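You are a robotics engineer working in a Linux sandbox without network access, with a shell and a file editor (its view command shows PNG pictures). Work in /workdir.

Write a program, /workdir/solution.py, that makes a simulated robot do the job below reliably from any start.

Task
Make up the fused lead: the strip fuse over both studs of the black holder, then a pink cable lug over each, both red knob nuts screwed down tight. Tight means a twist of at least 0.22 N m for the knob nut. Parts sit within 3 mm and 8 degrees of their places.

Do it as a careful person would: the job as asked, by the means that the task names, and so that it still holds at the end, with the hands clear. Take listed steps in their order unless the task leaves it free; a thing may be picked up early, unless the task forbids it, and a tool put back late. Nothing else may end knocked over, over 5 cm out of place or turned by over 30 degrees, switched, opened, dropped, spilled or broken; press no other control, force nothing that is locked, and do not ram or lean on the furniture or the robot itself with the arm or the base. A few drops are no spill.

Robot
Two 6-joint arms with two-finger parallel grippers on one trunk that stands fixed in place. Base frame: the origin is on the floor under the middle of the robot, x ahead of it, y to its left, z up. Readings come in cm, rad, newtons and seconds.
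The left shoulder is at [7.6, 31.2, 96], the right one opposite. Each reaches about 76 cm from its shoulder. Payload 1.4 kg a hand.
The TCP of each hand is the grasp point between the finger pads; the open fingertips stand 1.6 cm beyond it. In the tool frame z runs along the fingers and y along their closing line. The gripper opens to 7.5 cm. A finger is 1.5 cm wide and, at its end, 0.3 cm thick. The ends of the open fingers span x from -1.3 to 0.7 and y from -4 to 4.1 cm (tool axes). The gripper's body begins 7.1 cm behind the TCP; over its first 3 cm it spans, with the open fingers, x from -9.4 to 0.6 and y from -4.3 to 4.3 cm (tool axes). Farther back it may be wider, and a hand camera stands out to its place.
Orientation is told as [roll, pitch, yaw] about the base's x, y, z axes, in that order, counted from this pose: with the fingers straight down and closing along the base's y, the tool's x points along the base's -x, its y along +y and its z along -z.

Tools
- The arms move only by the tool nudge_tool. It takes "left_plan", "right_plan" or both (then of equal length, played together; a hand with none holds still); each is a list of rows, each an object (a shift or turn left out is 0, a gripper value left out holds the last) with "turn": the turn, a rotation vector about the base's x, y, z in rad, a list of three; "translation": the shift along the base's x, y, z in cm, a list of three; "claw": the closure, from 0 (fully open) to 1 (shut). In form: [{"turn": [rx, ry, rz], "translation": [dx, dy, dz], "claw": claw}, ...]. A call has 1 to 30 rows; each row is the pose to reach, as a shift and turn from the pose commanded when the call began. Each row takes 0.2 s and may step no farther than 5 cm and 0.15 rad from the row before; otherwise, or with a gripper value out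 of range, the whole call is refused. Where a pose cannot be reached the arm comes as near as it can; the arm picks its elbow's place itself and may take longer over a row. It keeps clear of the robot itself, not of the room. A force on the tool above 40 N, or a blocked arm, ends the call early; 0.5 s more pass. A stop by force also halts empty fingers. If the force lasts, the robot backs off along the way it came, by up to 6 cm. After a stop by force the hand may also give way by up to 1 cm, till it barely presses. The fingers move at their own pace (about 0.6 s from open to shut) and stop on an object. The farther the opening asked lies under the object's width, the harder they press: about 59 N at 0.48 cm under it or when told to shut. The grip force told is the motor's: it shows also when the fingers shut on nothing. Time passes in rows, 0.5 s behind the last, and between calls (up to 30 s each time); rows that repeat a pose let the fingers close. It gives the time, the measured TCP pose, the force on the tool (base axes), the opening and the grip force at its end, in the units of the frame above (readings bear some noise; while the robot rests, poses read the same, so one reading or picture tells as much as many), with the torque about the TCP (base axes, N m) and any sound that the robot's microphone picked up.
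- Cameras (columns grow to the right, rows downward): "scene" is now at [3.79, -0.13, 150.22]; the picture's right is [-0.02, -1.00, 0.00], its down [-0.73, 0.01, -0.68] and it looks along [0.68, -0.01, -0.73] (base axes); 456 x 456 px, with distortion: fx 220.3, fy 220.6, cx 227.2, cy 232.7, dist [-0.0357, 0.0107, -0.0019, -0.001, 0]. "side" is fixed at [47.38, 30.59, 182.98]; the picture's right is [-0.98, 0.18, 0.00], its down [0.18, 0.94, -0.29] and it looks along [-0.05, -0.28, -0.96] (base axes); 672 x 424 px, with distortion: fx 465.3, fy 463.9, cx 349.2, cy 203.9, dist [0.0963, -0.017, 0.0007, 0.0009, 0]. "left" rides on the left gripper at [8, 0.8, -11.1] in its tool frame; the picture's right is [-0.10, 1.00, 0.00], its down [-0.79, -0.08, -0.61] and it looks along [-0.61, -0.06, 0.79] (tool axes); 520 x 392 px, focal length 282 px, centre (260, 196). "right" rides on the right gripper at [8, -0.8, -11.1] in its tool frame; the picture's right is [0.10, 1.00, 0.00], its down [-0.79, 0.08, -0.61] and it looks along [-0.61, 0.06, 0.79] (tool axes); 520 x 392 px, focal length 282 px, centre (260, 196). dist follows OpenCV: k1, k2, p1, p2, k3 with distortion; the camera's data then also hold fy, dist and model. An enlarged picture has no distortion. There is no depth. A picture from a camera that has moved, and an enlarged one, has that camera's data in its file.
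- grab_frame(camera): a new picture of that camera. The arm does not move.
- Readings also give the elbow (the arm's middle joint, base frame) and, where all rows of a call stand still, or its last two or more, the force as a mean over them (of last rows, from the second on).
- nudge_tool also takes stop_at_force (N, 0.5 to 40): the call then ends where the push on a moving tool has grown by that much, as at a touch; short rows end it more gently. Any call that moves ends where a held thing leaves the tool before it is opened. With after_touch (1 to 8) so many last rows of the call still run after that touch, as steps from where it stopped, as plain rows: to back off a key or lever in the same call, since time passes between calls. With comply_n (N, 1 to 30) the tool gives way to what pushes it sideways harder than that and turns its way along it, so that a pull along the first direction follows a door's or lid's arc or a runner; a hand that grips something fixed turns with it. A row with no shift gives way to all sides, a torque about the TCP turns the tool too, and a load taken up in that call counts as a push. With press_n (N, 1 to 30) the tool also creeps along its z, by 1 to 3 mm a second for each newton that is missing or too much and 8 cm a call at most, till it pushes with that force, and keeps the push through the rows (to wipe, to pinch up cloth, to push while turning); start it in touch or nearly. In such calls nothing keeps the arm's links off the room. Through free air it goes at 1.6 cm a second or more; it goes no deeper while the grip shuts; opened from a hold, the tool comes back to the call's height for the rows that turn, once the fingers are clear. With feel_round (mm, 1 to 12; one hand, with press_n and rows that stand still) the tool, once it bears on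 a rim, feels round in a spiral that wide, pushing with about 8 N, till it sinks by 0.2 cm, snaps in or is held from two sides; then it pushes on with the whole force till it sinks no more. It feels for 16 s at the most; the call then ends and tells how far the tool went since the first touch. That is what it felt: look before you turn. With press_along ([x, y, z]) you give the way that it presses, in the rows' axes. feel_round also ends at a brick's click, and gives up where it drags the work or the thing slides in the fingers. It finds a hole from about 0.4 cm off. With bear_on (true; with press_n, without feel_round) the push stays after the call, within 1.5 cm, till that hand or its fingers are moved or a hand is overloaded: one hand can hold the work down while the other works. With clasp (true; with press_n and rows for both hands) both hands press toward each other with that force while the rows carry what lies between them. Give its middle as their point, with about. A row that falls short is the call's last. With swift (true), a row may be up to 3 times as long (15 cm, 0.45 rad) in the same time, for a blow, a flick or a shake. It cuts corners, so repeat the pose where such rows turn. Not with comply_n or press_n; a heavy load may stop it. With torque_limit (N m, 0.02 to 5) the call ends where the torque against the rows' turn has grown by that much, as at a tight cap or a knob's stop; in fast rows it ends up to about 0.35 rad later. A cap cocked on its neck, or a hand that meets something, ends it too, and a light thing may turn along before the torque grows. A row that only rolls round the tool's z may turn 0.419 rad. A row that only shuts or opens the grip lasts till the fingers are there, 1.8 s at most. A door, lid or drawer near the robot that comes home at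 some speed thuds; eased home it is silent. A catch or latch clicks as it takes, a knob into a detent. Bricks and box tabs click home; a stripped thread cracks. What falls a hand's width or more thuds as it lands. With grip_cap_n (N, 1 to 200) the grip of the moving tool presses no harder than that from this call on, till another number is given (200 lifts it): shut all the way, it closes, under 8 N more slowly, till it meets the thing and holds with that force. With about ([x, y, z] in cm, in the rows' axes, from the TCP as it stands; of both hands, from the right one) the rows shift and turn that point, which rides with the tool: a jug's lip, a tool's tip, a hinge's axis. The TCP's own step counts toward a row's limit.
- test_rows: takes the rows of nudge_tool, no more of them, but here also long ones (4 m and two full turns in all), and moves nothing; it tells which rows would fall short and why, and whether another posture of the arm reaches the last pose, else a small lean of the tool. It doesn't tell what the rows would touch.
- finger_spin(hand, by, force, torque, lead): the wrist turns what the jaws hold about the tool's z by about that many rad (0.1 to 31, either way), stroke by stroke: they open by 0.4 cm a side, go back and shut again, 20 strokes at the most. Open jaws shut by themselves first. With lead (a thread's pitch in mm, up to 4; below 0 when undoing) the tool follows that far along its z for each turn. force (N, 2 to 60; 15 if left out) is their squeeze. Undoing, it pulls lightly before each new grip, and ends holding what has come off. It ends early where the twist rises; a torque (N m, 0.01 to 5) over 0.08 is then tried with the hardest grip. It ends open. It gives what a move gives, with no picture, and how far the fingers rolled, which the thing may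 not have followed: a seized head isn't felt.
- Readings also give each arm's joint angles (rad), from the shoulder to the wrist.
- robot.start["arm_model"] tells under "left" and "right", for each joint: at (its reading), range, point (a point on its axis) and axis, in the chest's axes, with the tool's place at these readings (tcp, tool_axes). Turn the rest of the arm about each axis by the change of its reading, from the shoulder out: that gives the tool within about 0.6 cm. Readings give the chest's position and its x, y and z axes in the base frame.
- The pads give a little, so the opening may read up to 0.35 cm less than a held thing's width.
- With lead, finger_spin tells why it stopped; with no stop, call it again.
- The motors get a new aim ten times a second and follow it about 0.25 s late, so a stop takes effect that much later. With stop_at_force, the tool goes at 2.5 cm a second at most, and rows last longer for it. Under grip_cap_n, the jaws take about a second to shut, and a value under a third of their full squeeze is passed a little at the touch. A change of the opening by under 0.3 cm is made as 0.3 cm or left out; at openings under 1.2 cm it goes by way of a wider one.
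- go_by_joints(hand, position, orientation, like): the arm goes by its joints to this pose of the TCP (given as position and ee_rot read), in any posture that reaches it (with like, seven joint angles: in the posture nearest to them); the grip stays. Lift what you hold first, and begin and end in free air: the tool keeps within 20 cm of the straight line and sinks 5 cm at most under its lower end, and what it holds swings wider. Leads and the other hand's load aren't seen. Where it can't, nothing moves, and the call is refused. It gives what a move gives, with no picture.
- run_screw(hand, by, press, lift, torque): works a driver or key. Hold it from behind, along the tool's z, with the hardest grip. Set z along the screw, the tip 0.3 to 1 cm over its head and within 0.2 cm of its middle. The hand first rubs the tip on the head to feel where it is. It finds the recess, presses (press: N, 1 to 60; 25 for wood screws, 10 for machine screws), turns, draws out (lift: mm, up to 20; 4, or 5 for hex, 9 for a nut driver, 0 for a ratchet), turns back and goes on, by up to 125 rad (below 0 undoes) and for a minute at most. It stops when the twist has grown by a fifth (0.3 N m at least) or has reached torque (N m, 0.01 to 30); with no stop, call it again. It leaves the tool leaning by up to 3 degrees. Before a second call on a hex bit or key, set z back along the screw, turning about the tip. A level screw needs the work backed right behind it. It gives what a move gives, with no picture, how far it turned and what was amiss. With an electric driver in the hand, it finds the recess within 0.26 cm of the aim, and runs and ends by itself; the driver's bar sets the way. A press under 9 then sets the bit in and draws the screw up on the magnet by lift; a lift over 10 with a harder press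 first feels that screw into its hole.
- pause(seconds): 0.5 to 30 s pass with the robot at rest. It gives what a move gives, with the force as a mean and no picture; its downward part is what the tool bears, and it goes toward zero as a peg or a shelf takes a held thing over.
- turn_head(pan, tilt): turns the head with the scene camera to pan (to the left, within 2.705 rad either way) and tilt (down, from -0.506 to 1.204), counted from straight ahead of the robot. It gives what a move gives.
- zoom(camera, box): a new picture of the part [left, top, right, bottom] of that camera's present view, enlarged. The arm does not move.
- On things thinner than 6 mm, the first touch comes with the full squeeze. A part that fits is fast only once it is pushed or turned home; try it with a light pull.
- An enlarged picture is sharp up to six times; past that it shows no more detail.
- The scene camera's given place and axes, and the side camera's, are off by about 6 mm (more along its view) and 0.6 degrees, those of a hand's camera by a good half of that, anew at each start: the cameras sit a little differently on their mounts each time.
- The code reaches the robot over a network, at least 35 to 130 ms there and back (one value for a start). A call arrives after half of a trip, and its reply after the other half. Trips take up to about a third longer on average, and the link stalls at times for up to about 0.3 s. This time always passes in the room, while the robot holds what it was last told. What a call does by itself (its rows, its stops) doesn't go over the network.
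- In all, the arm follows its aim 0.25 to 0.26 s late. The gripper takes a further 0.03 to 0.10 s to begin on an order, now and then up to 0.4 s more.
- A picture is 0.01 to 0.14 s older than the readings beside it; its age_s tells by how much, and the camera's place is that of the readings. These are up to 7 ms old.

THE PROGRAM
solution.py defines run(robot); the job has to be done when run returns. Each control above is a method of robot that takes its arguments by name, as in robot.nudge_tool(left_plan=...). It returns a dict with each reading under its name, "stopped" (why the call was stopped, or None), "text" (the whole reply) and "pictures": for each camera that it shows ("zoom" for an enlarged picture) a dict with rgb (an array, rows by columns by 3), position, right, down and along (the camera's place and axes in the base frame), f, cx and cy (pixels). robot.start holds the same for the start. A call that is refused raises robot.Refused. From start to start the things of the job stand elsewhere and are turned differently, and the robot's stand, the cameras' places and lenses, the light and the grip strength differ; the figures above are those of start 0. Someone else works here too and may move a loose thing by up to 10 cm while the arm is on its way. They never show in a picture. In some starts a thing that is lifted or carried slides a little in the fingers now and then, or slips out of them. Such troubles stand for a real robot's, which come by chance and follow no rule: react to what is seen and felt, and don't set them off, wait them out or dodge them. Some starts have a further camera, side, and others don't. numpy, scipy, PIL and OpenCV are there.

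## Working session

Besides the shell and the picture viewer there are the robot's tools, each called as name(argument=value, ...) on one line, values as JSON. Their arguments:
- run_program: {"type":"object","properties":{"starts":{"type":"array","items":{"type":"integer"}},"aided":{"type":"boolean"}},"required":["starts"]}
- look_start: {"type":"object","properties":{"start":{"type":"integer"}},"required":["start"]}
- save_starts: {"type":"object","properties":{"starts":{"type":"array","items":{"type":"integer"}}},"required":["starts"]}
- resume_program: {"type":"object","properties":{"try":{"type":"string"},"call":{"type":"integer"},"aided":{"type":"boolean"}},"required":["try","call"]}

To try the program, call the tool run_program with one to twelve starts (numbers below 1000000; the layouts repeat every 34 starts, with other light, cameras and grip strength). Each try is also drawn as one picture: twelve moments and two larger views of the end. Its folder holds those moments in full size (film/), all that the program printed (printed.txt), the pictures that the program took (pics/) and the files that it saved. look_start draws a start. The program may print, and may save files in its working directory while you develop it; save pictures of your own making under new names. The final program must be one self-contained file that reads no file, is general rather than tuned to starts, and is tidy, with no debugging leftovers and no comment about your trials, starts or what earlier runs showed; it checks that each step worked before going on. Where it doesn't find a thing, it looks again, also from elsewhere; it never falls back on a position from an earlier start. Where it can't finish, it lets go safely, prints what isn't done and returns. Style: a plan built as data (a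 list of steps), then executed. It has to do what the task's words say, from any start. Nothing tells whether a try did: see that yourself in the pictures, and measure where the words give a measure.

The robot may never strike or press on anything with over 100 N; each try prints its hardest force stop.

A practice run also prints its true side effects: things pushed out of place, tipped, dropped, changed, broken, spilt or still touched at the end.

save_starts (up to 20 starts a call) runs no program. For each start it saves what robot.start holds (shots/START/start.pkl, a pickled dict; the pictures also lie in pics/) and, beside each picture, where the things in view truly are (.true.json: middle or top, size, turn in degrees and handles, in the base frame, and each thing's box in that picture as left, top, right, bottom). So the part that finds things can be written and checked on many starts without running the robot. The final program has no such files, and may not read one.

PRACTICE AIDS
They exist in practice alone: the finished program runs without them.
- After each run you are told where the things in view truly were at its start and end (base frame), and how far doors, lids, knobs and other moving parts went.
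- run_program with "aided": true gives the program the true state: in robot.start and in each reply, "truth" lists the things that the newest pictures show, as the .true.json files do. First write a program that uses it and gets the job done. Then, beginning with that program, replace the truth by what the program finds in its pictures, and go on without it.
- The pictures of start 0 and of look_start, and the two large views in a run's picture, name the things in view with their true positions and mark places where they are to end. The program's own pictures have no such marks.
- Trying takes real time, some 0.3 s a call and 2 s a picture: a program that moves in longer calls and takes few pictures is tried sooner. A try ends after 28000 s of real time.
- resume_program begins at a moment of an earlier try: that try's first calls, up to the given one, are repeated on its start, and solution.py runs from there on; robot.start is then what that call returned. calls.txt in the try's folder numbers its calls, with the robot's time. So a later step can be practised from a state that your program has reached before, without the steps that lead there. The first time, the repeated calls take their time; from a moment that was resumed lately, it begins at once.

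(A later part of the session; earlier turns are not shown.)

```bash
cd /workdir && cat src/00_head.py src/32_finding.py; ls runs | tail -20
```

```text
"""Makes up the fused lead: strip fuse, two cable lugs, two knob nuts.

Lengths are in cm, angles in rad; poses are 4 x 4 matrices in the base frame.
"""
import itertools
import math
from collections import Counter
from contextlib import contextmanager, suppress
from dataclasses import dataclass, field

import cv2
import numpy as np
from scipy.spatial import ConvexHull
from scipy.spatial.transform import Rotation

# ---------------------------------------------------------------- finding things by their colours

class Patch:
    """The part of a picture round a point, where poses are judged by the colours they would cover."""

    SCALE, SLACK = 10, 10    # pixels for each cm, and how many of them a guess may be off

    def __init__(self, view, point, radius):
        self.view, self.middle = view, view.project(point)
        self.half, self.step = int(radius * self.SCALE) + self.SLACK, view.scale(point) / self.SCALE
        span = np.arange(-self.half, self.half + 1) * self.step
        pixels = np.stack(np.meshgrid(span, span), -1) + self.middle
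        hidden = self.blank()
        for shape, T in view.cover:
            view.paint(shape, T, hidden, self.place)
        self.open = ((hidden == 0) & view.inside(pixels, 0)).astype(np.float32)
        self.tints = {cue: sample(tint, pixels) * self.open for cue, tint in view.tints.items()}

    def blank(self):
        return np.zeros((2 * self.half + 1,) * 2, np.uint8)

    def place(self, pixels):
        return (pixels - self.middle) / self.step + self.half

    def slide(self, kind, T):
        """The pose shifted on its level to where its colours fit best, and their gain there."""
        painted = self.view.paint(kind.shape, T, self.blank(), self.place)
        inner = painted[self.SLACK:-self.SLACK, self.SLACK:-self.SLACK]
        gain = sum(cv2.matchTemplate(2 * self.tints[cue] - self.open, (inner == 1 + cue).astype(np.float32), cv2.TM_CCORR)
                   for cue in (kind.cue, WARM))
        _, best, _, at = cv2.minMaxLoc(gain)
        core = apply(T, kind.core)
        moved = self.view.on_level(self.view.project(core) + (np.array(at) - self.SLACK) * self.step, core[2])
        return best, shift(moved - core) @ T

    def overlap(self, kind, T):
        """From 0 to 1: how well the colours round a pose are those of the thing and end where it ends."""
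        painted = self.view.paint(kind.shape, T, self.blank(), self.place)
        near = cv2.dilate(painted, cv2.getStructuringElement(cv2.MORPH_ELLIPSE, (13, 13))) > 0
        both, either = 0.0, 0.5 * self.SCALE ** 2
        for cue, spill in ((kind.cue, 1.0), (WARM, 0.4)):
            inside = painted == 1 + cue
            both += self.tints[cue][inside].sum()
            either += self.open[inside].sum() + spill * self.tints[cue][near & (painted == 0)].sum()
        return float(both / either)


@dataclass
class Part:
    kind: "Kind"
    pose: np.ndarray
    trust: float
    eye: np.ndarray    # from where it was found
    skew: np.ndarray = field(default_factory=lambda: np.zeros(3))    # how far a hand finds it from there
    cable: np.ndarray = field(default_factory=lambda: np.zeros((0, 3)))

    @property
    def core(self):
        return apply(self.pose, self.kind.core)

    @property
    def points(self):
        return np.concatenate([apply(self.pose, self.kind.shape.corners), self.cable])


def spots(kind, view, scale):
    """The pixels at which the colour of a kind of part is thickest."""
    thick = cv2.GaussianBlur(view.tints[kind.cue], (0, 0), 0.5 * scale)
    width = 2 * int(1.6 * scale) + 1
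    peaks = (thick == cv2.dilate(thick, np.ones((width, width), np.uint8))) & (thick > kind.thickness)
    return list(cv2.connectedComponentsWithStats(peaks.astype(np.uint8))[3][1:])


def best_fit(kind, patch, starts, play, reach=0.25):
    """The part that fits best from these starts, each of which comes with a bonus."""
    parts = []
    for bonus, T in starts:
        fit = fit_shape(kind.shape, T, [patch.view], reach, play)
        trust = bonus + 0.7 * patch.overlap(kind, fit.pose) + 0.5 * fit.match
        parts.append(Part(kind, fit.pose, trust, patch.view.eye))
    return max(parts, key=lambda part: part.trust)


def identify(kind, view, pixel, ground, guesses=(), finalists=4):
    """The part that best explains the picture at a pixel, lying on the ground or like one of the guesses."""
    lying = []
    for R in kind.postures:
        rise = (R @ kind.core)[2] - (kind.shape.corners @ R[2]).min()
        lying.append(pose(R, ground.meet(view, pixel, rise) - R @ kind.core))
    patch, starts = Patch(view, apply(lying[0], kind.core), kind.radius + 0.7), []
    for T in guesses:
        core = apply(T, kind.core)
        if norm(view.project(core) - pixel) < 2.5 * view.scale(core):
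            starts.append((0.03, patch.slide(kind, shift(view.on_level(pixel, core[2]) - core) @ T)[1]))
    wanted = len(starts) + finalists
    for _, T in sorted((patch.slide(kind, T) for T in lying), key=lambda found: -found[0]):
        if len(starts) < wanted and all(kind.differ(T, other) for _, other in starts):
            starts.append((0.02 * (tilt_of(T) < 0.1), T))
    return best_fit(kind, patch, starts, (0.5, 0.5, 0.25, 0.12, 0.12, 0.2))


def find_holder(view, guess, doubt):
    """Fits the holder to a picture in which it may lie so many cm from the guess."""
    count, scale = round(doubt / 0.6), view.scale(guess[:3, 3])
    starts = []
    for steps in itertools.product(range(-count, count + 1), repeat=2):
        T = shift(view.camera[:3, :2] @ steps * 0.6) @ guess
        _, _, pixels, normals, lengths, cues = contour(HOLDER, T, view)
        if len(pixels) > 10:
            starts.append((find_edges(view, pixels, normals, cues, 0.3 * scale)[1] @ lengths / lengths.sum(), T))
    starts = [T for _, T in sorted(starts, key=lambda start: -start[0])[:4]]
    play = np.array([1, 1, 1, 0.06, 0.06, 0.06]) * np.clip(doubt, 0.5, 1)
    fits = [fit_shape(HOLDER, T, [view], min(doubt, 0.5), play, guess) for T in starts]
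    return max(fits, key=lambda fit: fit.match, default=Fit(guess, 0.0, 0.0))


class Grid:
    """Square cells over the bench; rows go along x and columns along y."""

    CELL, CORNER, SIZE = 0.25, np.array([0.0, -70.0]), np.array([360, 560])

    @classmethod
    def index(cls, points):
        cells = np.rint((np.asarray(points)[..., :2] - cls.CORNER) / cls.CELL).astype(int)
        return cells[..., 0].clip(0, cls.SIZE[0] - 1), cells[..., 1].clip(0, cls.SIZE[1] - 1)

    @classmethod
    def centres(cls, z):
        cells = np.moveaxis(np.indices(cls.SIZE), 0, -1) * cls.CELL + cls.CORNER
        return np.concatenate([cells, np.full((*cls.SIZE, 1), z)], -1)


def from_above(views, cue, z):
    """One colour of the pictures, laid on the grid at a height."""
    total, count = 0.0, 1e-6
    for view in views:
        pixels = view.project(Grid.centres(z))
        total, count = total + sample(view.tints[cue], pixels) * view.inside(pixels), count + view.inside(pixels)
    return (total / count).astype(np.float32)


def holder_guesses(views):
    """Poses at which a wooden frame lies round a black body, the likeliest first."""
    warm, dark = from_above(views, WARM, PALLET_TOP + FRAME[2]), from_above(views, DARK, PALLET_TOP + 2)
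    cells = np.moveaxis(np.mgrid[-44:45, -44:45], 0, -1) * Grid.CELL
    found = []
    for yaw in np.arange(-90, 90, 5) * DEG:
        x, y = np.moveaxis(np.abs(cells @ rot(yaw * Z)[:2, :2]), -1, 0)
        body, frame, rim = ((x < 2.2) & (y < 7.3), (x < FRAME[0]) & (y < FRAME[1]), (x < 4.6) & (y < 9.8))
        share = lambda area: (area / area.sum()).astype(np.float32)
        gain = (cv2.filter2D(warm, -1, share(frame & ~body) - share(rim & ~frame))
                + cv2.filter2D(dark, -1, share(body) - share(rim & ~frame)))
        _, best, _, (column, row) = cv2.minMaxLoc(gain)
        found.append((best, pose(rot(yaw * Z), (*(Grid.CORNER + Grid.CELL * np.array([row, column])), PALLET_TOP))))
    return [T for _, T in sorted(found, key=lambda guess: -guess[0])[:2]]


def trace_cable(lug, dark, ground):
    """Follows the dark line that leaves a lug's sleeve; a point for each cm, draped over the ground."""
    ridge = cv2.GaussianBlur(dark, (0, 0), 1.2) - 0.8 * cv2.GaussianBlur(dark, (0, 0), 5)
    start, bends = apply(lug, (SLEEVE_SPAN[1], 0, SLEEVE_Z)), np.array([0, 0.06, -0.06, 0.2, -0.2, 0.45, -0.45])
    paths, ways, gains = start[None, None, :2], np.array([heading(lug[:3, 0])]), np.zeros(1)
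    for _ in range(int(CABLE_LENGTH)):
        ways = (ways[:, None] + bends).ravel()
        paths = np.repeat(paths, len(bends), 0)
        ends = paths[:, -1] + np.c_[np.cos(ways), np.sin(ways)]
        gains = (gains[:, None] - 0.15 * np.abs(bends) - 1.2 * bends ** 2).ravel() + ridge[Grid.index(ends)]
        kept = np.argsort(-gains)[:300]
        paths, ways, gains = np.concatenate([paths, ends[:, None]], 1)[kept], ways[kept], gains[kept]
    under = np.r_[start[2], ground.height(paths[0, 1:]) + CABLE_RADIUS]
    steps = np.arange(len(under))
    return np.c_[paths[0], (under - 0.3 * np.abs(steps[:, None] - steps)).max(1)]


029_start1068
029_start107
029_start1070
029_start1076
029_start1083
029_start1087
030_start1064
031_start137
031_start139
031_start143
031_start146
031_start155
031_start156
031_start157
031_start161
031_start162
031_start164
031_start165
031_start168
032_start155
```

```bash
cd /workdir && cat src/40_arm.py src/50_planning.py
```

```text
# ---------------------------------------------------------------- the arms

DOWN = np.diag([-1.0, 1.0, -1.0])        # the tool's axes at roll = pitch = yaw = 0
BASES = {"left": np.array([6.0, 30.0, 96.0]), "right": np.array([6.0, -30.0, 96.0])}
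SHOULDER, UPPER_ARM, FOREARM, WRIST = 2.0, 26.4, math.hypot(24.5, 6.0), 7.4
ELBOW_BEND, LEAST_BEND = math.atan2(6.0, 24.5), 0.15
TCP_FROM_WRIST = np.array([4.4, 0.0, 16.63])
JOINT_LOW = np.array([-2.58, -1.536, ELBOW_BEND + LEAST_BEND, -1.536, -1.536, -2.059])
JOINT_HIGH = np.array([2.58, 2.059, 3.054, 1.536, 1.536, 2.059])
FRICTION = np.array([0.0065, 0.025, 0.015, 0.015, 0.012, 0.012])    # how far each joint trails its command
FULL_GAP = 7.5
CARRY_LEVEL = 92.0


def forward(hand, q):
    """The tool pose at these joint angles: base, shoulder, elbow and the wrist's pitch, lean and roll."""
    base, shoulder, elbow, pitch, lean, roll = q
    links = np.array([shoulder, shoulder + elbow - ELBOW_BEND, shoulder + elbow + pitch])
    lengths = np.array([UPPER_ARM, FOREARM, WRIST])
    wrist = rot(base * Z) @ (SHOULDER + lengths @ np.sin(links), 0, lengths @ np.cos(links))
    R = rot(base * Z) @ rot((links[2] - math.pi) * Y) @ rot(lean * X) @ rot(roll * Z) @ DOWN
    return pose(R, BASES[hand] + wrist + R @ TCP_FROM_WRIST)


def joints(hand, T):
    """The joint angles for one tool pose or many; beyond its reach the arm comes out stretched."""
    R = T[..., :3, :3]
    wrist = T[..., :3, 3] - R @ TCP_FROM_WRIST - BASES[hand]
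    base = np.arctan2(wrist[..., 1], wrist[..., 0])
    c, s, M = np.cos(base)[..., None], np.sin(base)[..., None], R @ DOWN
    out, across = c * M[..., 0, :] + s * M[..., 1, :], c * M[..., 1, :] - s * M[..., 0, :]
    slope = np.arctan2(out[..., 2], M[..., 2, 2])
    r = np.hypot(wrist[..., 0], wrist[..., 1]) - SHOULDER + WRIST * np.sin(slope)
    z = wrist[..., 2] + WRIST * np.cos(slope)
    fold = np.clip((r * r + z * z - UPPER_ARM ** 2 - FOREARM ** 2) / (2 * UPPER_ARM * FOREARM), -1, math.cos(LEAST_BEND))
    bend = np.arccos(fold)
    shoulder = np.arctan2(r, z) - np.arctan2(FOREARM * np.sin(bend), UPPER_ARM + FOREARM * fold)
    elbow = bend + ELBOW_BEND
    return np.stack([base, shoulder, elbow, slope + math.pi - shoulder - elbow,
                     np.arcsin(np.clip(-across[..., 2], -1, 1)), np.arctan2(across[..., 0], across[..., 1])], -1)


def room(q):
    """How far the joints are from their nearest limit; a cm of reach that is left counts as a tenth of a radian."""
    reach = (UPPER_ARM + FOREARM) * (1 - np.cos((q[..., 2] - ELBOW_BEND) / 2))
    return np.minimum(np.minimum(q - JOINT_LOW, JOINT_HIGH - q).min(-1), (reach - 0.4) / 10)


def limited(q):
    return np.clip(q, JOINT_LOW + 0.01, JOINT_HIGH - 0.01)


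def alike(tools, T, distance):
    """Which of the poses lie near another and are turned much as it is."""
    return ((np.linalg.norm(tools[..., :3, 3] - T[:3, 3], axis=-1) < distance)
            & (np.sum(tools[..., :3, :3] * T[:3, :3], (-1, -2)) > 2.9))


def way_in(tool):
    """The way down that keeps what lies between the jaws between them."""
    closing = tool[..., :3, 1]
    return unit(closing[..., 2:] * closing - Z)


def backed_off(tool, distance):
    backed = tool.copy()
    backed[..., :3, 3] -= distance * way_in(tool)
    return backed


def claw_for(gap):
    return float(np.clip(1 - gap / FULL_GAP, 0, 1))


def camera_pose(picture):
    u, _, vt = np.linalg.svd(np.c_[picture["right"], picture["down"], picture["along"]])
    return pose(u @ vt, picture["position"])


class Trouble(Exception):
    """A step did not go as it should."""


class Link:
    """The robot, and the latest readings of its arms."""

    def __init__(self, robot):
        self.robot, self.latest = robot, robot.start

    def call(self, control, **arguments):
        try:
            reply = getattr(self.robot, control)(**arguments)
        except self.robot.Refused as refusal:
            raise Trouble(f"{control} was refused: {refusal}") from refusal
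        if "left_position" in reply:
            self.latest = reply
        return reply


class Arm:
    """One arm. Goals are true poses; readings and commands differ from them by slant and offset."""

    def __init__(self, link, hand):
        self.link, self.hand = link, hand
        self.slant, self.offset = np.zeros(3), np.zeros(3)
        self.aim = self.reading
        self.picture = link.robot.start["pictures"][hand]
        self.mount = inv(self.reading) @ camera_pose(self.picture)
        self.lag = np.zeros(6)
        self.failures = []    # tool poses at which something went wrong
        self.side = 1 if hand == "left" else -1
        self.parked = pose(rot(1.25 * self.side * Z) @ DOWN, (15, 57 * self.side, 102))

    def sensor(self, name):
        return np.array(self.link.latest[f"{self.hand}_{name}"], float)

    @property
    def reading(self):
        return pose(Rotation.from_euler("xyz", self.sensor("ee_rot")).as_matrix() @ DOWN, self.sensor("position"))

    @property
    def gap(self):
        return float(self.sensor("finger_gap"))

    @property
    def tool(self):
        return self.as_true(self.reading)

    @property
    def aimed(self):
        return self.as_true(self.aim)

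    @property
    def holds(self):
        return self.gap > 0.4 and self.sensor("gripper_force") > 5

    def misgivings(self, tools):
        """A cost for poses that are like one that failed."""
        return sum(1.5 * alike(tools, T, 2.5) for T in self.failures)

    @contextmanager
    def attempt(self, tool):
        """Remembers a pose if what is done there fails."""
        try:
            yield
        except Trouble:
            self.failures.append(tool)
            raise

    def is_over(self, tools):
        return alike(tools, self.tool, 7)

    def as_true(self, read):
        return pose(rot(self.slant) @ read[:3, :3], read[:3, 3] + self.offset)

    def as_read(self, goal):
        read = goal.copy()
        read[..., :3, :3] = rot(-self.slant) @ goal[..., :3, :3]
        read[..., :3, 3] -= self.offset
        return read

    def joints_for(self, goal):
        return joints(self.hand, self.as_read(goal))

    def sees(self, tool, point):
        """Whether, from this pose, the hand's camera sees a point past the robot's plate."""
        return along_sight((tool @ self.mount)[:3, 3], point, PLATE_SPAN[1])[0] > PLATE_EDGE + 2 + self.offset[0]

    def correct(self, tool):
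        """Takes this for the true pose of the tool at the present reading."""
        self.slant = rotvec(tool[:3, :3] @ self.reading[:3, :3].T)
        self.offset = tool[:3, 3] - self.reading[:3, 3]

    def play(self, path, gap=None, **options):
        """Commands one set of joint angles after the other, a row each, with the fingers kept off the robot's plate."""
        fingers = np.array([finger_rings(side, max(self.gap, gap or 0)) for side in (-1, 1)])
        aims = [forward(self.hand, limited(q)) for q in path]
        aims = [shift(max(0.0, PLATE_MARGIN - off_plate(apply(T, fingers)).min()) * X) @ T for T in aims]
        for first in range(0, len(aims), 30):
            batch = aims[first:first + 30]
            rows = [{"translation": (T[:3, 3] - self.aim[:3, 3]).tolist(),
                     "turn": rotvec(T[:3, :3] @ self.aim[:3, :3].T).tolist(),
                     **({} if gap is None else {"claw": claw_for(gap)})} for T in batch]
            reply = self.link.call("nudge_tool", **{f"{self.hand}_plan": rows}, **options)
            self.aim = batch[-1]
            short = [key for key in reply if "out of reach" in key]
            if reply["stopped"] or short:
                self.aim = self.reading
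                raise Trouble(f"the {self.hand} arm was stopped: {reply['stopped'] or short[0]}")

    def between(self, first, last, step, angle):
        """Joint angles from first to last, so that the tool steps no farther than step and angle."""
        for count in itertools.count(max(1, int(np.abs(last - first).max() / (2 * angle)))):
            path = np.linspace(first, last, count + 1)
            poses = [forward(self.hand, q) for q in path]
            if np.all(np.array([gap_between(*pair) for pair in zip(poses, poses[1:])]) < (step, angle)):
                return list(path[1:])

    def through(self, stations, step=3.5, angle=0.13, wait=0, rest=1, **options):
        """Passes through sets of joint angles, standing still for some rows before and after."""
        if options.get("gap") and self.holds and gap_between(self.aim, self.reading)[1] > 0.04:
            self.through([joints(self.hand, pose(self.reading[:3, :3], self.aim[:3, 3]))])    # unwinds before it lets go
        path = [limited(joints(self.hand, self.aim))] * (1 + wait)
        for q in stations:
            path += self.between(path[-1], limited(q), step, angle)
        self.play(path[1:] + path[-1:] * rest, **options)

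    def raised(self, T, level):
        """Joint angles for a pose lifted to a level, and drawn in as far as the arm needs."""
        T = shift(max(0.0, level - T[2, 3]) * Z) @ T
        inward = unit((BASES[self.hand] - T[:3, 3]) * (1, 1, 0))
        options = self.joints_for(np.array([shift(d * inward) @ T for d in np.arange(0, 12, 0.5)]))
        return limited(options[np.argmax(options[:, 2] > JOINT_LOW[2] + 0.08)])

    def travel(self, goal, level=CARRY_LEVEL, **options):
        """Goes up to a level, across, and down to a pose."""
        distance, angle = gap_between(self.aimed, goal)
        stations = []
        if distance > 4 or angle > 0.3:
            for q in np.linspace(self.raised(self.aimed, level), self.raised(goal, level), 7):
                stations.append(self.raised(self.as_true(forward(self.hand, q)), level))
        self.through(stations + [self.raised(goal, 0)], **options)

    def park(self):
        """Stands the hand aside, out of the scene camera's way."""
        if gap_between(self.aim, self.parked)[0] > 1:
            self.travel(self.as_true(self.parked), 96)

    def resync(self):
        """Parks by the joints, which makes the commanded pose known again after a stop."""
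        self.link.call("go_by_joints", hand=self.hand, position=self.parked[:3, 3].tolist(),
                       orientation=rotvec(self.parked[:3, :3] @ DOWN).tolist())
        self.aim, self.lag = self.parked, np.zeros(6)

    def slide(self, motion, step=0.5, **options):
        """Applies a motion, given in true coordinates, to the commanded pose along a straight way."""
        start = self.aimed
        end = motion @ start
        count = 1 + int(gap_between(start, end)[0] / 2)
        self.through([self.raised(blend(start, end, (i + 1) / count), 0) for i in range(count)], step, **options)

    def withdraw(self, distance, **options):
        self.slide(shift(-distance * way_in(self.aimed)), 0.9, **options)

    def follow(self, tools, gap=None, **options):
        """Passes through tool poses, making up for the joints' friction; the jaws move before that."""
        path = self.joints_for(np.array(tools))
        path += FRICTION * np.clip(np.gradient(path, axis=0) / 0.004, -1, 1)
        self.through(list(path), angle=0.145, rest=2, wait=0 if gap is None else 2, gap=gap, **options)

    def orbit(self, tool, centre, first, last, **options):
        """Takes a tool pose round a vertical axis from one angle to another."""
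        angles = np.linspace(first, last, 2 + int(abs(last - first) / 0.12))
        self.follow([turn(a * Z, centre) @ tool for a in angles], **options)

    def settle(self, goal, way=-Z, tolerance=0.08, tries=3):
        """Arrives at a pose along a way, every joint from a known side, so that friction repeats."""
        wanted = self.joints_for(goal)
        run_up = self.joints_for(shift(-1.8 * way) @ goal) - wanted
        sides = np.where(np.abs(run_up) > FRICTION / 3, -np.sign(run_up), -1)
        run_up = -sides * np.maximum(np.abs(run_up), 2.5 * FRICTION)
        for _ in range(tries):
            command = wanted + sides * FRICTION + self.lag
            self.through([command + run_up], rest=2)
            self.play(list(np.linspace(command + run_up, command, 7)[1:]) + [command] * 2)
            self.lag = self.lag + 0.8 * np.clip(wanted - joints(self.hand, self.reading), -0.03, 0.03)
            miss = self.tool[:3, 3] - goal[:3, 3]
            if norm(miss - 0.7 * way * (miss @ way)) < tolerance:
                break

    def reach_for(self, goal):
        """Brings the open fingers to a pose, or eases off what they meet on the way; returns how far they stay short."""
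        way, lag = way_in(goal), self.lag
        self.settle(goal, way, 0.12, 2)
        short = float((goal[:3, 3] - self.tool[:3, 3]) @ way)
        if short > 0.3:
            self.lag = lag
            self.settle(shift(-(short + 0.1) * way) @ goal, way, tries=1)
        return short

    def set_gap(self, gap, rows=2, **options):
        self.through([], wait=rows, rest=0, gap=gap, **options)

    def look(self, point=None, radius=None):
        """A picture of the hand's camera, enlarged round a point if one is given."""
        camera = self.tool @ self.mount
        if point is None:
            view = View(self.link.call("grab_frame", camera=self.hand)["pictures"][self.hand], camera)
        else:
            box = box_round(View(self.picture, camera), point, radius)
            view = View(self.link.call("zoom", camera=self.hand, box=box)["pictures"]["zoom"], camera)
        view.cover += [(fingers_shape(self.gap), self.tool), (ROBOT_PLATE, shift(self.offset))]
        return view


class Head:
    """The scene camera."""

    def __init__(self, link):
        self.link, self.whole = link, None

    def aim(self, tilt):
        self.link.call("turn_head", pan=0.0, tilt=tilt)
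        picture = self.link.call("grab_frame", camera="scene")["pictures"]["scene"]
        self.whole = View(picture, camera_pose(picture))

    def look(self, point, radius):
        box = box_round(self.whole, np.asarray(point, float), radius)
        picture = self.link.call("zoom", camera="scene", box=box)["pictures"]["zoom"]
        view = View(picture, camera_pose(picture))
        view.cover.append((ROBOT_PLATE, np.eye(4)))
        return view


def box_round(view, point, radius):
    """The part of a picture, in the picture's proportions, that shows a ball round a point."""
    half = view.size / view.size.min() * radius * view.scale(point)
    half = np.clip(half, view.size / 12, view.size / 2)
    middle = np.clip(view.project(point), half, view.size - half)
    return [int(round(v)) for v in (*(middle - half), *(middle + half))]


# ---------------------------------------------------------------- choosing grips

def hand_points(closed, opened):
    """Points on the fingers' ends, and on the rest of the hand, in the tool frame."""
    def outline(gap, sections, count):
        rings = np.array([finger_rings(side, gap)[i] for side in (-1, 1) for i in sections])
        return np.linspace(rings[:, [0, 3]], rings[:, [1, 2]], count).reshape(-1, 3)

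    def lattice(*spans):
        return np.array(list(itertools.product(*(np.linspace(*span) for span in spans))))

    ends = np.concatenate([outline(closed, [0], 2), outline(opened, [0], 2), outline(opened, [1, 2], 3)])
    rest = np.concatenate([outline(opened, [3, 4], 4), lattice((-9.4, 0.6, 5), (-5.5, 5.5, 5), (-7.1, -7.1, 1)),
                           lattice((-9.4, 0.6, 2), (-5.5, 5.5, 2), (-18, -11, 2)),
                           lattice((6.5, 9.5, 2), (-2.2, 2.2, 3), (-12.6, -9.6, 2))])
    return ends, rest


def spread(tools, points):
    return points @ tools[..., :3, :3].swapaxes(-1, -2) + tools[..., None, :3, 3]


class Obstacles:
    """What a hand must keep off, and what it had better keep off."""

    MARGIN = 0.6    # over the ground, for all of the hand but the fingers' ends

    def __init__(self, fixed, loose):
        self.fixed, self.loose = fixed, fixed.with_parts(loose)
        self.layers = [(fixed.widened(0.25), fixed.widened(1.25)), (self.loose.widened(0.25), self.loose.widened(1.25)),
                       (self.loose.widened(0.75), self.loose.widened(2.5))]

    def overlaps(self, tools, hand):
        """How deep each tool pose is in fixed things, in loose things, and in their surroundings."""
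        ends, rest = (spread(tools, points) for points in hand)
        at_ends, at_rest = Grid.index(ends), Grid.index(rest)
        return [np.maximum((fine.z[at_ends] - ends[..., 2]).max(-1),
                           (coarse.z[at_rest] + self.MARGIN - rest[..., 2]).max(-1)).clip(0)
                for fine, coarse in self.layers]


def off_robot(arm, tools, hand):
    """How much room the hand has to spare to the robot's plate and to its arm's base, in place and on the way there."""
    spare, near = np.full(len(tools), 9.0), tools[:, 0, 3] - arm.offset[0] < PLATE_EDGE + 20
    points = np.concatenate(hand)
    wanted = PLATE_MARGIN + np.where(points[:, 2] > -6, 0.2, -0.3)
    for distance in (0, 2, 4):
        at = spread(arm.as_read(backed_off(tools[near], distance)), points)
        off_base = np.linalg.norm((at - BASES[arm.hand])[..., :2], axis=-1) - 7.5
        spare[near] = np.minimum(spare[near], np.minimum(off_plate(at) - wanted, off_base).min(-1))
    return spare


def tool_costs(arms, tools, obstacles, hand, allowance=0.3, skew=(0, 0, 0)):
    """The cost of each tool pose for each arm, and how far the pose has to be raised; the obstacles lie off by skew."""
    flat = tools.reshape(-1, 4, 4)
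    costs, raises = np.full((len(arms), len(flat)), NEVER), np.zeros(len(flat))
    steep = np.flatnonzero(flat[:, 2, 2] < -math.cos(56 * DEG))
    for chosen in np.array_split(steep, 1 + len(steep) // 4000):
        some = flat[chosen]
        fixed, loose, close = obstacles.overlaps(inv(shift(skew)) @ some, hand)
        cost = (1.2 * np.arccos(-some[:, 2, 2].clip(-1, 1)) ** 2 + 3 * some[:, 2, 1] ** 2 + 1.5 * fixed
                + (loose > fixed + 0.1) * (4 + loose) + 0.5 * (close > loose + 0.2))
        cost[fixed > allowance], raises[chosen] = NEVER, fixed
        for row, arm in zip(costs, arms):
            spare = np.minimum(room(arm.joints_for(some)), room(arm.joints_for(backed_off(some, 3.5))))
            good = (spare > 0.05) & (cost < NEVER)
            clear = off_robot(arm, some[good], hand)
            row[chosen[good]] = (cost[good] + arm.misgivings(some[good]) + 0.04 / spare[good]
                                 + np.where(clear > -0.3, 1.5 * (1.5 - clear).clip(0) ** 2, NEVER))
    return costs.reshape(len(arms), *tools.shape[:-2]), raises.reshape(tools.shape[:-2])


def grip_costs(arms, kind, poses, obstacles, allowance=0.3, skew=(0, 0, 0)):
    """Costs by arm, pose of the part, its spin and the grip."""
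    tools = np.array(poses)[:, None, None] @ (kind.spins[:, None] @ kind.tools)
    return tool_costs(arms, tools, obstacles, hand_points(kind.widths[1] - 0.4, kind.opening), allowance, skew)


@dataclass
class Move:
    """One pick and one putting down."""
    part: Part
    arm: "Arm"
    grip: np.ndarray    # the tool's pose in the part's frame
    goal: np.ndarray    # the part's pose when it is let go
    fits: bool          # whether that is its place on the holder
    cost: float         # of this move and those that have to follow

    @property
    def tool(self):
        return self.part.pose @ self.grip


def resting_places(kind, obstacles, holder):
    """Free places on the front of the pallet: pairs of the pose when let go and the pose at rest."""
    clear = obstacles.loose.widened(1.5)
    outline = at_height(circle(1.5, n=8), 0) if kind is NUTS else np.r_[kind.shape.corners[::8], [kind.core]]
    if kind is LUGS:
        outline = np.r_[outline, STRAIGHT_CABLE]
    places = []
    for R in turns(Z, range(0, 360, 30)):
        free = []
        for x, y in itertools.product((-8, -11, -14), range(-24, 25, 4)):
            at = apply(holder, (x, y, 0))
            points = at + (outline - kind.core) @ R.T
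            if (clear.height(points).max() < PALLET_TOP + 0.1 and within(points, holder, (-19, -5.5, -36, 36)).all()
                    and obstacles.layers[2][1].height(at) < PALLET_TOP + 0.1):
                free.append((abs(at[0] - 36) + 0.3 * abs(abs(at[1]) - 12), at))
        kept = []
        for _, at in sorted(free, key=lambda place: place[0]):
            if len(kept) < 4 and all(norm(at - other) > 7 for other in kept):
                kept.append(at)
        for at, pair in itertools.product(kept, kind.falls):
            places.append([pose(R @ P, at - (R @ P @ kind.core) * (1, 1, 0) - (kind.shape.corners @ P[2]).min() * Z)
                           for P in pair])
    return places


def pick_costs(part, arms, obstacles):
    """Costs by arm, spin and grip, and how far each grip has to be raised; a hand that is there already comes cheaper."""
    kind = part.kind
    body = apply(part.pose, kind.body) - part.skew
    sunk = np.clip((obstacles.fixed.widened(-0.5).height(body) - body[:, 2]).max(), 0, 1.4)
    costs, raises = grip_costs(arms, kind, [part.pose], obstacles, 1.0, part.skew - sunk * Z)
    there = np.array([arm.is_over(part.pose @ kind.spins[:, None] @ kind.tools) for arm in arms])
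    return costs[:, 0] + 20 * (raises[0] - 0.3).clip(0) - 0.8 * there, raises[0]


def plan_move(part, seats, arms, obstacles, at_seat, holder, may_fit, regrip):
    """The first move of the cheapest way to get a part onto one of its seats, by way of resting places if need be.

    seats are pairs of a pose and its cost; at_seat are the obstacles that will stand round them;
    regrip is the cost of one more putting down.
    """
    kind = part.kind
    now, shallow = pick_costs(part, arms, obstacles)
    fitting = grip_costs(arms, kind, [shift(0.2 * Z) @ seat for seat, _ in seats], at_seat)[0]
    if kind is NUTS:    # the hand goes on to give it a sixth of a turn
        fitting = (fitting + np.roll(fitting, 1, 2)) / 2
    fitting = 2 * fitting + kind.fit_costs + np.array([cost for _, cost in seats])[:, None, None]
    goals, ends, raises = [seat for seat, _ in seats], fitting, np.zeros(fitting.shape[1:])
    if not may_fit or (now.min(1) + fitting.min((1, 2))).min() > regrip + 0.5:
        places = resting_places(kind, obstacles, holder)
        if places:
            let_go, at_rest = zip(*places)
            putting, lifts = grip_costs(arms, kind, let_go, obstacles, 0.9)
            putting += np.array([0.6 * (A[2, 2] != B[2, 2]) + 0.3 * tilt_of(A) for A, B in places])[:, None, None]
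            taking, onward = grip_costs(arms, kind, at_rest, obstacles)[0].min(2), fitting.min((1, 2))
            for _ in range(3):
                worth = (taking + onward[:, None]).min((0, 2)).clip(None, 40) + regrip
                onward = np.minimum(onward, (putting.min(2) + worth[:, None]).min(1))
            goals, raises = goals + list(let_go), np.concatenate([raises, lifts])
            ends = np.concatenate([fitting if may_fit else fitting + NEVER, putting + worth[:, None, None]], 1)
        elif not may_fit:
            return None
    total = now.min(1) + ends.min((1, 2))
    a, k = np.unravel_index(total.argmin(), total.shape)
    if total[a, k] == NEVER:
        return None
    taken = now[a, :, k].argmin()
    grip = inv(part.pose) @ shift(shallow[taken, k] * Z) @ part.pose @ kind.spins[taken] @ kind.tools[k]
    g, s = np.unravel_index(ends[a, :, :, k].argmin(), ends.shape[1:3])
    goal = shift(raises[g, s, k] * Z) @ goals[g] @ kind.spins[s] @ inv(kind.spins[taken])
    return Move(part, arms[a], grip, goal, bool(g < len(seats)), float(total[a, k]))
```

```bash
cd /workdir && cat src/70_handling.py src/75_screwing.py
```

```text
# ---------------------------------------------------------------- picking and placing

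class Load:
    """A part in a hand."""

    def __init__(self, arm, kind, grip):
        self.arm, self.kind, self.grip = arm, kind, grip
        self.held, self.taken_at = inv(grip), arm.tool

    @property
    def pose(self):
        return self.arm.tool @ self.held

    def tool_for(self, goal):
        """The tool pose that puts the part at a goal; a nut's turn about its axis does not matter."""
        spin = heading((self.grip @ self.held)[:, 0]) if self.kind is NUTS else 0.0
        return goal @ pose(rot(spin * Z)) @ inv(self.held)

    def check_grip(self):
        if not self.kind.widths[0] - 0.15 < self.arm.gap < self.kind.widths[1] + 0.15:
            raise Trouble(f"the {self.arm.hand} hand does not hold the {self.kind.name}")

    def measure(self, view=None):
        """Finds where the part is between the fingers; it may have slid or swivelled."""
        self.check_grip()
        kind, core = self.kind, apply(self.pose, self.kind.core)
        view = view or self.arm.look(core, kind.radius + 0.7)
        patch, play = Patch(view, core, kind.radius + 1.2), (0.15, 0.15, 0.15, 0.05, 0.05, 0.05)
        part = best_fit(kind, patch, [(0, self.pose)], play, 0.2)
        if part.trust < TRUSTED:
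            swivelled = [turn(a * DEG * self.arm.tool[:3, 1], core) @ self.arm.tool @ inv(self.grip)
                         for a in (0, 10, -10, 22, -22, 40, -40)]
            other = best_fit(kind, patch, [(0, patch.slide(kind, T)[1]) for T in swivelled], 2 * np.array(play))
            part = other if other.trust > part.trust + 0.1 else part
        if part.trust < RECOGNISED - 0.1:
            raise Trouble(f"the {kind.name} is not to be seen between the fingers")
        self.held = inv(self.arm.tool) @ part.pose
        return part

    def carry(self, tool):
        """Travels to a tool pose, so high that a cable stays off the work where the hand tips it down on the way."""
        arm, end = self.arm, apply(self.held, STRAIGHT_CABLE[-1] if self.kind is LUGS else self.kind.core)
        dip = -min(forward(arm.hand, q)[2, :3] @ end for q in np.linspace(*arm.joints_for(np.array([arm.aimed, tool])), 9))
        arm.travel(tool, CARRY_LEVEL + max(0.0, dip - 2), step=3.0)

    def release(self):
        self.arm.slide(shift(0.5 * Z))
        self.arm.set_gap(self.arm.gap + 1.0)
        self.arm.withdraw(4.5, rest=3)

    def lay_down(self, tool):
        self.carry(backed_off(tool, 4))
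        self.arm.settle(shift(-0.1 * Z) @ tool, way_in(tool), tries=1)
        self.release()


def approach(scene, move):
    """Brings the open hand over the part, and notes where the hand's camera finds it."""
    arm, part, kind = move.arm, move.part, move.part.kind
    peeks = [turn(a * DEG * Y, part.core) @ backed_off(move.tool, 4) for a in range(0, 41, 5)]
    arm.travel(next((T for T in peeks if arm.sees(T, part.core)), peeks[-1]), gap=kind.opening, rest=3)
    others = [other for other in scene.loose + scene.seated_parts(kind) if other.kind is kind and other is not part]
    seen = scene.close_up(kind, arm.look, part.core, [part.pose], 3.5)
    if seen.trust < RECOGNISED or not is_new(seen, others):
        raise Trouble(f"the {kind.name} is no longer where it was")
    part.skew = seen.core - along_sight(part.eye, part.core - part.skew, seen.core[2])
    if norm(part.skew) > 2.2:    # it has been moved
        part.eye, part.skew = seen.eye, seen.skew
    part.pose = min((seen.pose @ spin for spin in kind.spins), key=lambda T: gap_between(T, part.pose)[1])
    if not arm.sees(peeks[0], part.core):
        arm.travel(peeks[0], level=0)


def pick(move):
    arm, part, kind = move.arm, move.part, move.part.kind
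    arm.travel(backed_off(move.tool, 4), level=0)
    arm.settle(backed_off(move.tool, 1.8), way_in(move.tool), tries=2)
    if arm.sees(arm.tool, part.core):
        patch = Patch(arm.look(part.core, kind.radius + 1), part.core, kind.radius + 1)
        starts = [(0, part.pose), (0, patch.slide(kind, part.pose)[1])]
        part = best_fit(kind, patch, starts, (0.3, 0.3, 0.3, 0.04, 0.04, 0.1))
        if part.trust < RECOGNISED:
            raise Trouble(f"the {kind.name} is no longer where it was")
    if arm.reach_for(part.pose @ move.grip) > 0.8:
        raise Trouble(f"the fingers do not go round the {kind.name}")
    arm.set_gap(0, 3, grip_cap_n=200)
    return Load(arm, kind, move.grip)


def line_up(scene, load, goal):
    """Brings a held part to a pose just over the studs, correcting by pictures."""
    for round_, spare in enumerate((1.2, 0, 0, 0, 0, 0)):
        load.arm.settle(load.tool_for(shift(spare * Z) @ goal))
        part = load.measure(scene.register(load.arm, (load.kind, load.held), 0.3 if round_ else 1.2))
        askew = 0 if load.kind is not FUSES else abs(wrap(heading((inv(goal) @ part.pose)[:, 0]))) * STUD_Y
        if round_ and max(norm((part.pose - goal)[:2, 3]), askew) < 0.05 + 0.02 * round_:
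            break


def put_on(scene, load, goal, side):
    """Lowers a part over its studs and lets go; if it comes to stand on them, it is aimed anew."""
    arm, kind = load.arm, load.kind
    stud, bias = STUD_TOP - SEAT_LEVELS[kind], np.zeros(3)
    load.carry(load.tool_for(shift((stud + 3.5) * Z) @ goal))
    for trial in 0.2 * np.array([0 * X, 0 * X, Y, -Y, X, -X]):
        line_up(scene, load, shift((stud + 0.5) * Z + bias + trial) @ goal)
        arm.slide(shift((goal[2, 3] + max(stud - 1.25, -0.7) - load.pose[2, 3]) * Z), 0.25, rest=3)
        miss, above = scene.off_seat(load.measure(scene.register(arm, (kind, load.held))), side)
        if norm(miss) < 0.3 and (kind is NUTS or above < stud - 0.4):
            break
        bias = np.clip(bias + 0.7 * (trial - miss), -0.4, 0.4)
        arm.slide(shift(3 * Z))
    else:
        raise Trouble(f"the {kind.name} does not go over the stud")
    if kind is NUTS:
        arm.orbit(shift(-0.2 * Z) @ load.tool_for(goal), goal[:3, 3], 0, -STROKE)
    else:
        arm.slide(shift(-(above + 0.3) * Z), 0.25)
    load.release()


def carry_out(scene, move, side):
    """Picks the part and takes it to the goal; if that fails with the part in hand, it is laid back."""
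    arm = move.arm
    load = pick(move)
    try:
        load.check_grip()
        arm.withdraw(5, rest=2)
        load.measure()
        if move.fits:
            put_on(scene, load, move.goal, side)
        else:
            load.lay_down(load.tool_for(move.goal))
    except Trouble:
        arm.failures.append(move.goal @ move.grip)
        if arm.holds and gap_between(arm.tool, load.taken_at)[0] > 1:
            arm.withdraw(3)
            load.lay_down(load.taken_at)
        raise


# ---------------------------------------------------------------- screwing down

STROKE, PITCH = 60 * DEG, 0.125
THREAD_STROKES = round((SEAT_LEVELS[NUTS] - TIGHT_LEVEL) / PITCH * 2 * math.pi / STROKE)
SQUEEZE, TIGHT_TWIST = 40, 0.38    # N on the knob; N m beyond what the wrist shows while the nut runs free
SCREW_GRIPS = np.array(grips(NUT_CORE, Y, -Z, range(-48, 33, 4), 0.42, 0.45))


@dataclass
class Thread:
    """What is known of a nut's way down its stud."""
    strokes: float = 0.0
    free_twists: list = field(default_factory=list)

    @property
    def height(self):
        """Of the nut over the level at which it is tight."""
        return max(0.0, THREAD_STROKES - self.strokes) * PITCH * STROKE / (2 * math.pi)


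class Screwing:
    """A hand round a knob, which turns it a sixth of a turn at a time."""

    def __init__(self, scene, side, thread):
        self.scene, self.side, self.thread, self.stud = scene, side, thread, scene.stud(side)
        self.angle, self.drift = 0.0, np.zeros(3)
        self.arm, self.low_tool = self.choose_grip()

    def choose_grip(self):
        """The best hand, and its pose on the tight knob at the start of a stroke."""
        scene = self.scene
        uprights = np.array([pose(R, self.stud + (TIGHT_LEVEL + 0.2) * Z) for R in turns(Z, range(0, 360, 15))])
        tools, obstacles = uprights[:, None] @ SCREW_GRIPS, scene.obstacles(without=scene.seated[NUTS, self.side])
        costs = tool_costs(scene.arms, tools, obstacles, hand_points(2.5, NUTS.opening))[0]
        if (LUGS, self.side) in scene.seated:    # the fingers keep off its sleeve
            costs += 0.6 * (tools[..., :3, 1] @ scene.seated[LUGS, self.side].pose[:3, 0]) ** 2
        costs = np.maximum.reduce([np.roll(costs, k, 1) for k in range(5)])
        a, s, k = np.unravel_index(costs.argmin(), costs.shape)
        if costs[a, s, k] == NEVER:
            raise Trouble("no hand can turn the nut")
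        return scene.arms[a], shift(-0.2 * Z) @ tools[s, k]

    @property
    def tool(self):
        return shift(self.thread.height * Z) @ self.low_tool

    def centre_on_nut(self):
        """Corrects the hand's pose by a picture of the nut, which is known to be on the stud."""
        arm, nut = self.arm, pose(np.eye(3), self.stud + (TIGHT_LEVEL + self.thread.height) * Z)
        patch = Patch(arm.look(apply(nut, NUT_CORE), 4), apply(nut, NUT_CORE), NUTS.radius + 1.2)
        starts = [(0, patch.slide(NUTS, nut @ pose(R))[1]) for R in turns(Z, (0, 20, 40))]
        seen = best_fit(NUTS, patch, starts, (0.3, 0.3, 0.3, 0.02, 0.02, 0.2))
        if seen.trust < RECOGNISED:
            raise Trouble(f"the {arm.hand} camera does not show the nut")
        arm.correct(shift(apply(nut, NUT_CORE) - seen.core) @ arm.tool)

    def __enter__(self):
        arm = self.arm
        with arm.attempt(self.tool):
            arm.travel(shift(4.5 * Z) @ self.tool, gap=NUTS.opening, rest=3)
            with suppress(Trouble):
                self.scene.register(arm, doubt=1.2)
            arm.settle(shift(2.5 * Z) @ self.tool, tries=2)
            self.centre_on_nut()
            if arm.reach_for(self.tool) > 0.5:
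                raise Trouble("the fingers do not go round the knob")
        return self

    def __exit__(self, failure, *_):
        if failure:
            self.arm.failures.append(self.tool)
        else:
            self.arm.set_gap(NUTS.opening, grip_cap_n=200)
            self.arm.slide(shift(4.5 * Z), 0.8)

    def turn_knob(self, angle, squeeze=None):
        """Turns to an angle of the stroke, gripping first if a squeeze is given; returns the twist."""
        grip = {"gap": 0, "grip_cap_n": squeeze} if squeeze else {}
        self.arm.orbit(self.tool, self.stud, self.angle, angle, **grip)
        if abs(self.arm.gap - 2 * KNOB_RADIUS) > 0.4:
            raise Trouble("the fingers have lost the knob")
        self.thread.strokes += (self.angle - angle) / STROKE
        self.angle = angle
        return float(self.arm.sensor("wrist_torque")[2])

    def move_open(self, angle):
        if angle != self.angle:
            self.arm.orbit(shift(self.drift) @ self.tool, self.stud + self.drift, self.angle, angle, gap=NUTS.opening)
            wanted = turn(angle * Z, self.stud) @ self.tool
            self.drift = np.clip(self.drift + 0.6 * (wanted[:3, 3] - self.arm.tool[:3, 3]), -0.8, 0.8)
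            self.angle = angle

    def stroke(self, steps):
        """Grips anew and turns on in so many steps; stops and returns True where the twist is reached."""
        self.move_open(0.0)
        twists = self.thread.free_twists
        for angle in np.linspace(0, -STROKE, steps + 1)[1:]:
            twist = self.turn_knob(angle, None if self.angle else SQUEEZE)
            if twist - np.clip(np.median(twists or [0.2]), 0.05, 0.2) > TIGHT_TWIST:
                return True
            twists.append(twist)
        return False

    def screw_down(self):
        """Turns till the nut is tight: in whole strokes at first, in short steps near the thread's end."""
        if not any(self.stroke(1 if self.thread.strokes < THREAD_STROKES - 5 else 4) for _ in range(THREAD_STROKES + 15)):
            raise Trouble("the nut does not get tight")
        if self.thread.strokes < THREAD_STROKES * 0.6:
            self.ease(min(6, int(self.thread.strokes) + 2))
            raise Trouble("the nut binds before it is down")

    def ease(self, strokes=1):
        for _ in range(strokes):
            self.move_open(-STROKE)
            self.turn_knob(0.0, 200)


def fork_poses(stud, headings, down, sign):
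    """Tool poses that point one way and straddle a cable as it swings round its stud."""
    cables = np.c_[np.cos(headings), np.sin(headings), 0 * headings]
    return [pose(np.c_[np.cross(closing, down), closing, down], stud + 6.5 * cable + 3.1 * Z + (0.9 - FINGER_TIP) * down)
            for cable, closing in zip(cables, sign * unit(np.cross(down, cables)))]


def swing_lug(scene, side, angle):
    """Leads the cable round the stud between the open fingers, as far toward an angle as a hand can.

    Returns False if the lug holds the hand back.
    """
    lug, stud = scene.seated[LUGS, side], scene.stud(side)
    downs = [-R[:, 2] for R in [np.eye(3)] + products(turns(Z, range(0, 360, 30)), turns(Y, range(10, 51, 10)))]
    for share in (1, 0.5, 0.25):
        headings = heading(lug.core - stud) + np.linspace(0, share * angle, 3 + int(abs(share * angle) / 0.15))
        paths = np.array([fork_poses(stud, headings, down, sign) for down in downs for sign in (1, -1)])
        costs = tool_costs(scene.arms, paths, scene.obstacles(without=lug), hand_points(1.1, 3.0))[0].max(2)
        a, k = np.unravel_index(costs.argmin(), costs.shape)
        if costs[a, k] < NEVER:
            break
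    else:
        raise Trouble("no hand can reach the cable")
    arm, path = scene.arms[a], paths[k]
    with arm.attempt(path[0]):
        arm.travel(backed_off(path[0], 4), gap=3.0, rest=3)
        with suppress(Trouble):
            scene.register(arm, doubt=1.2)
        if arm.reach_for(path[0]) > 0.6:
            raise Trouble("the fingers do not go round the cable")
        arm.set_gap(2 * CABLE_RADIUS + 0.3)
        for leg in np.stack([path[:-1], path[1:]], 1):
            arm.follow(leg)
            yields = norm((arm.tool - leg[-1])[:2, 3]) < 1.6
            if not yields:
                arm.slide(arm.tool @ inv(arm.aimed))
                break
    arm.set_gap(3.0)
    arm.withdraw(5)
    return yields
```

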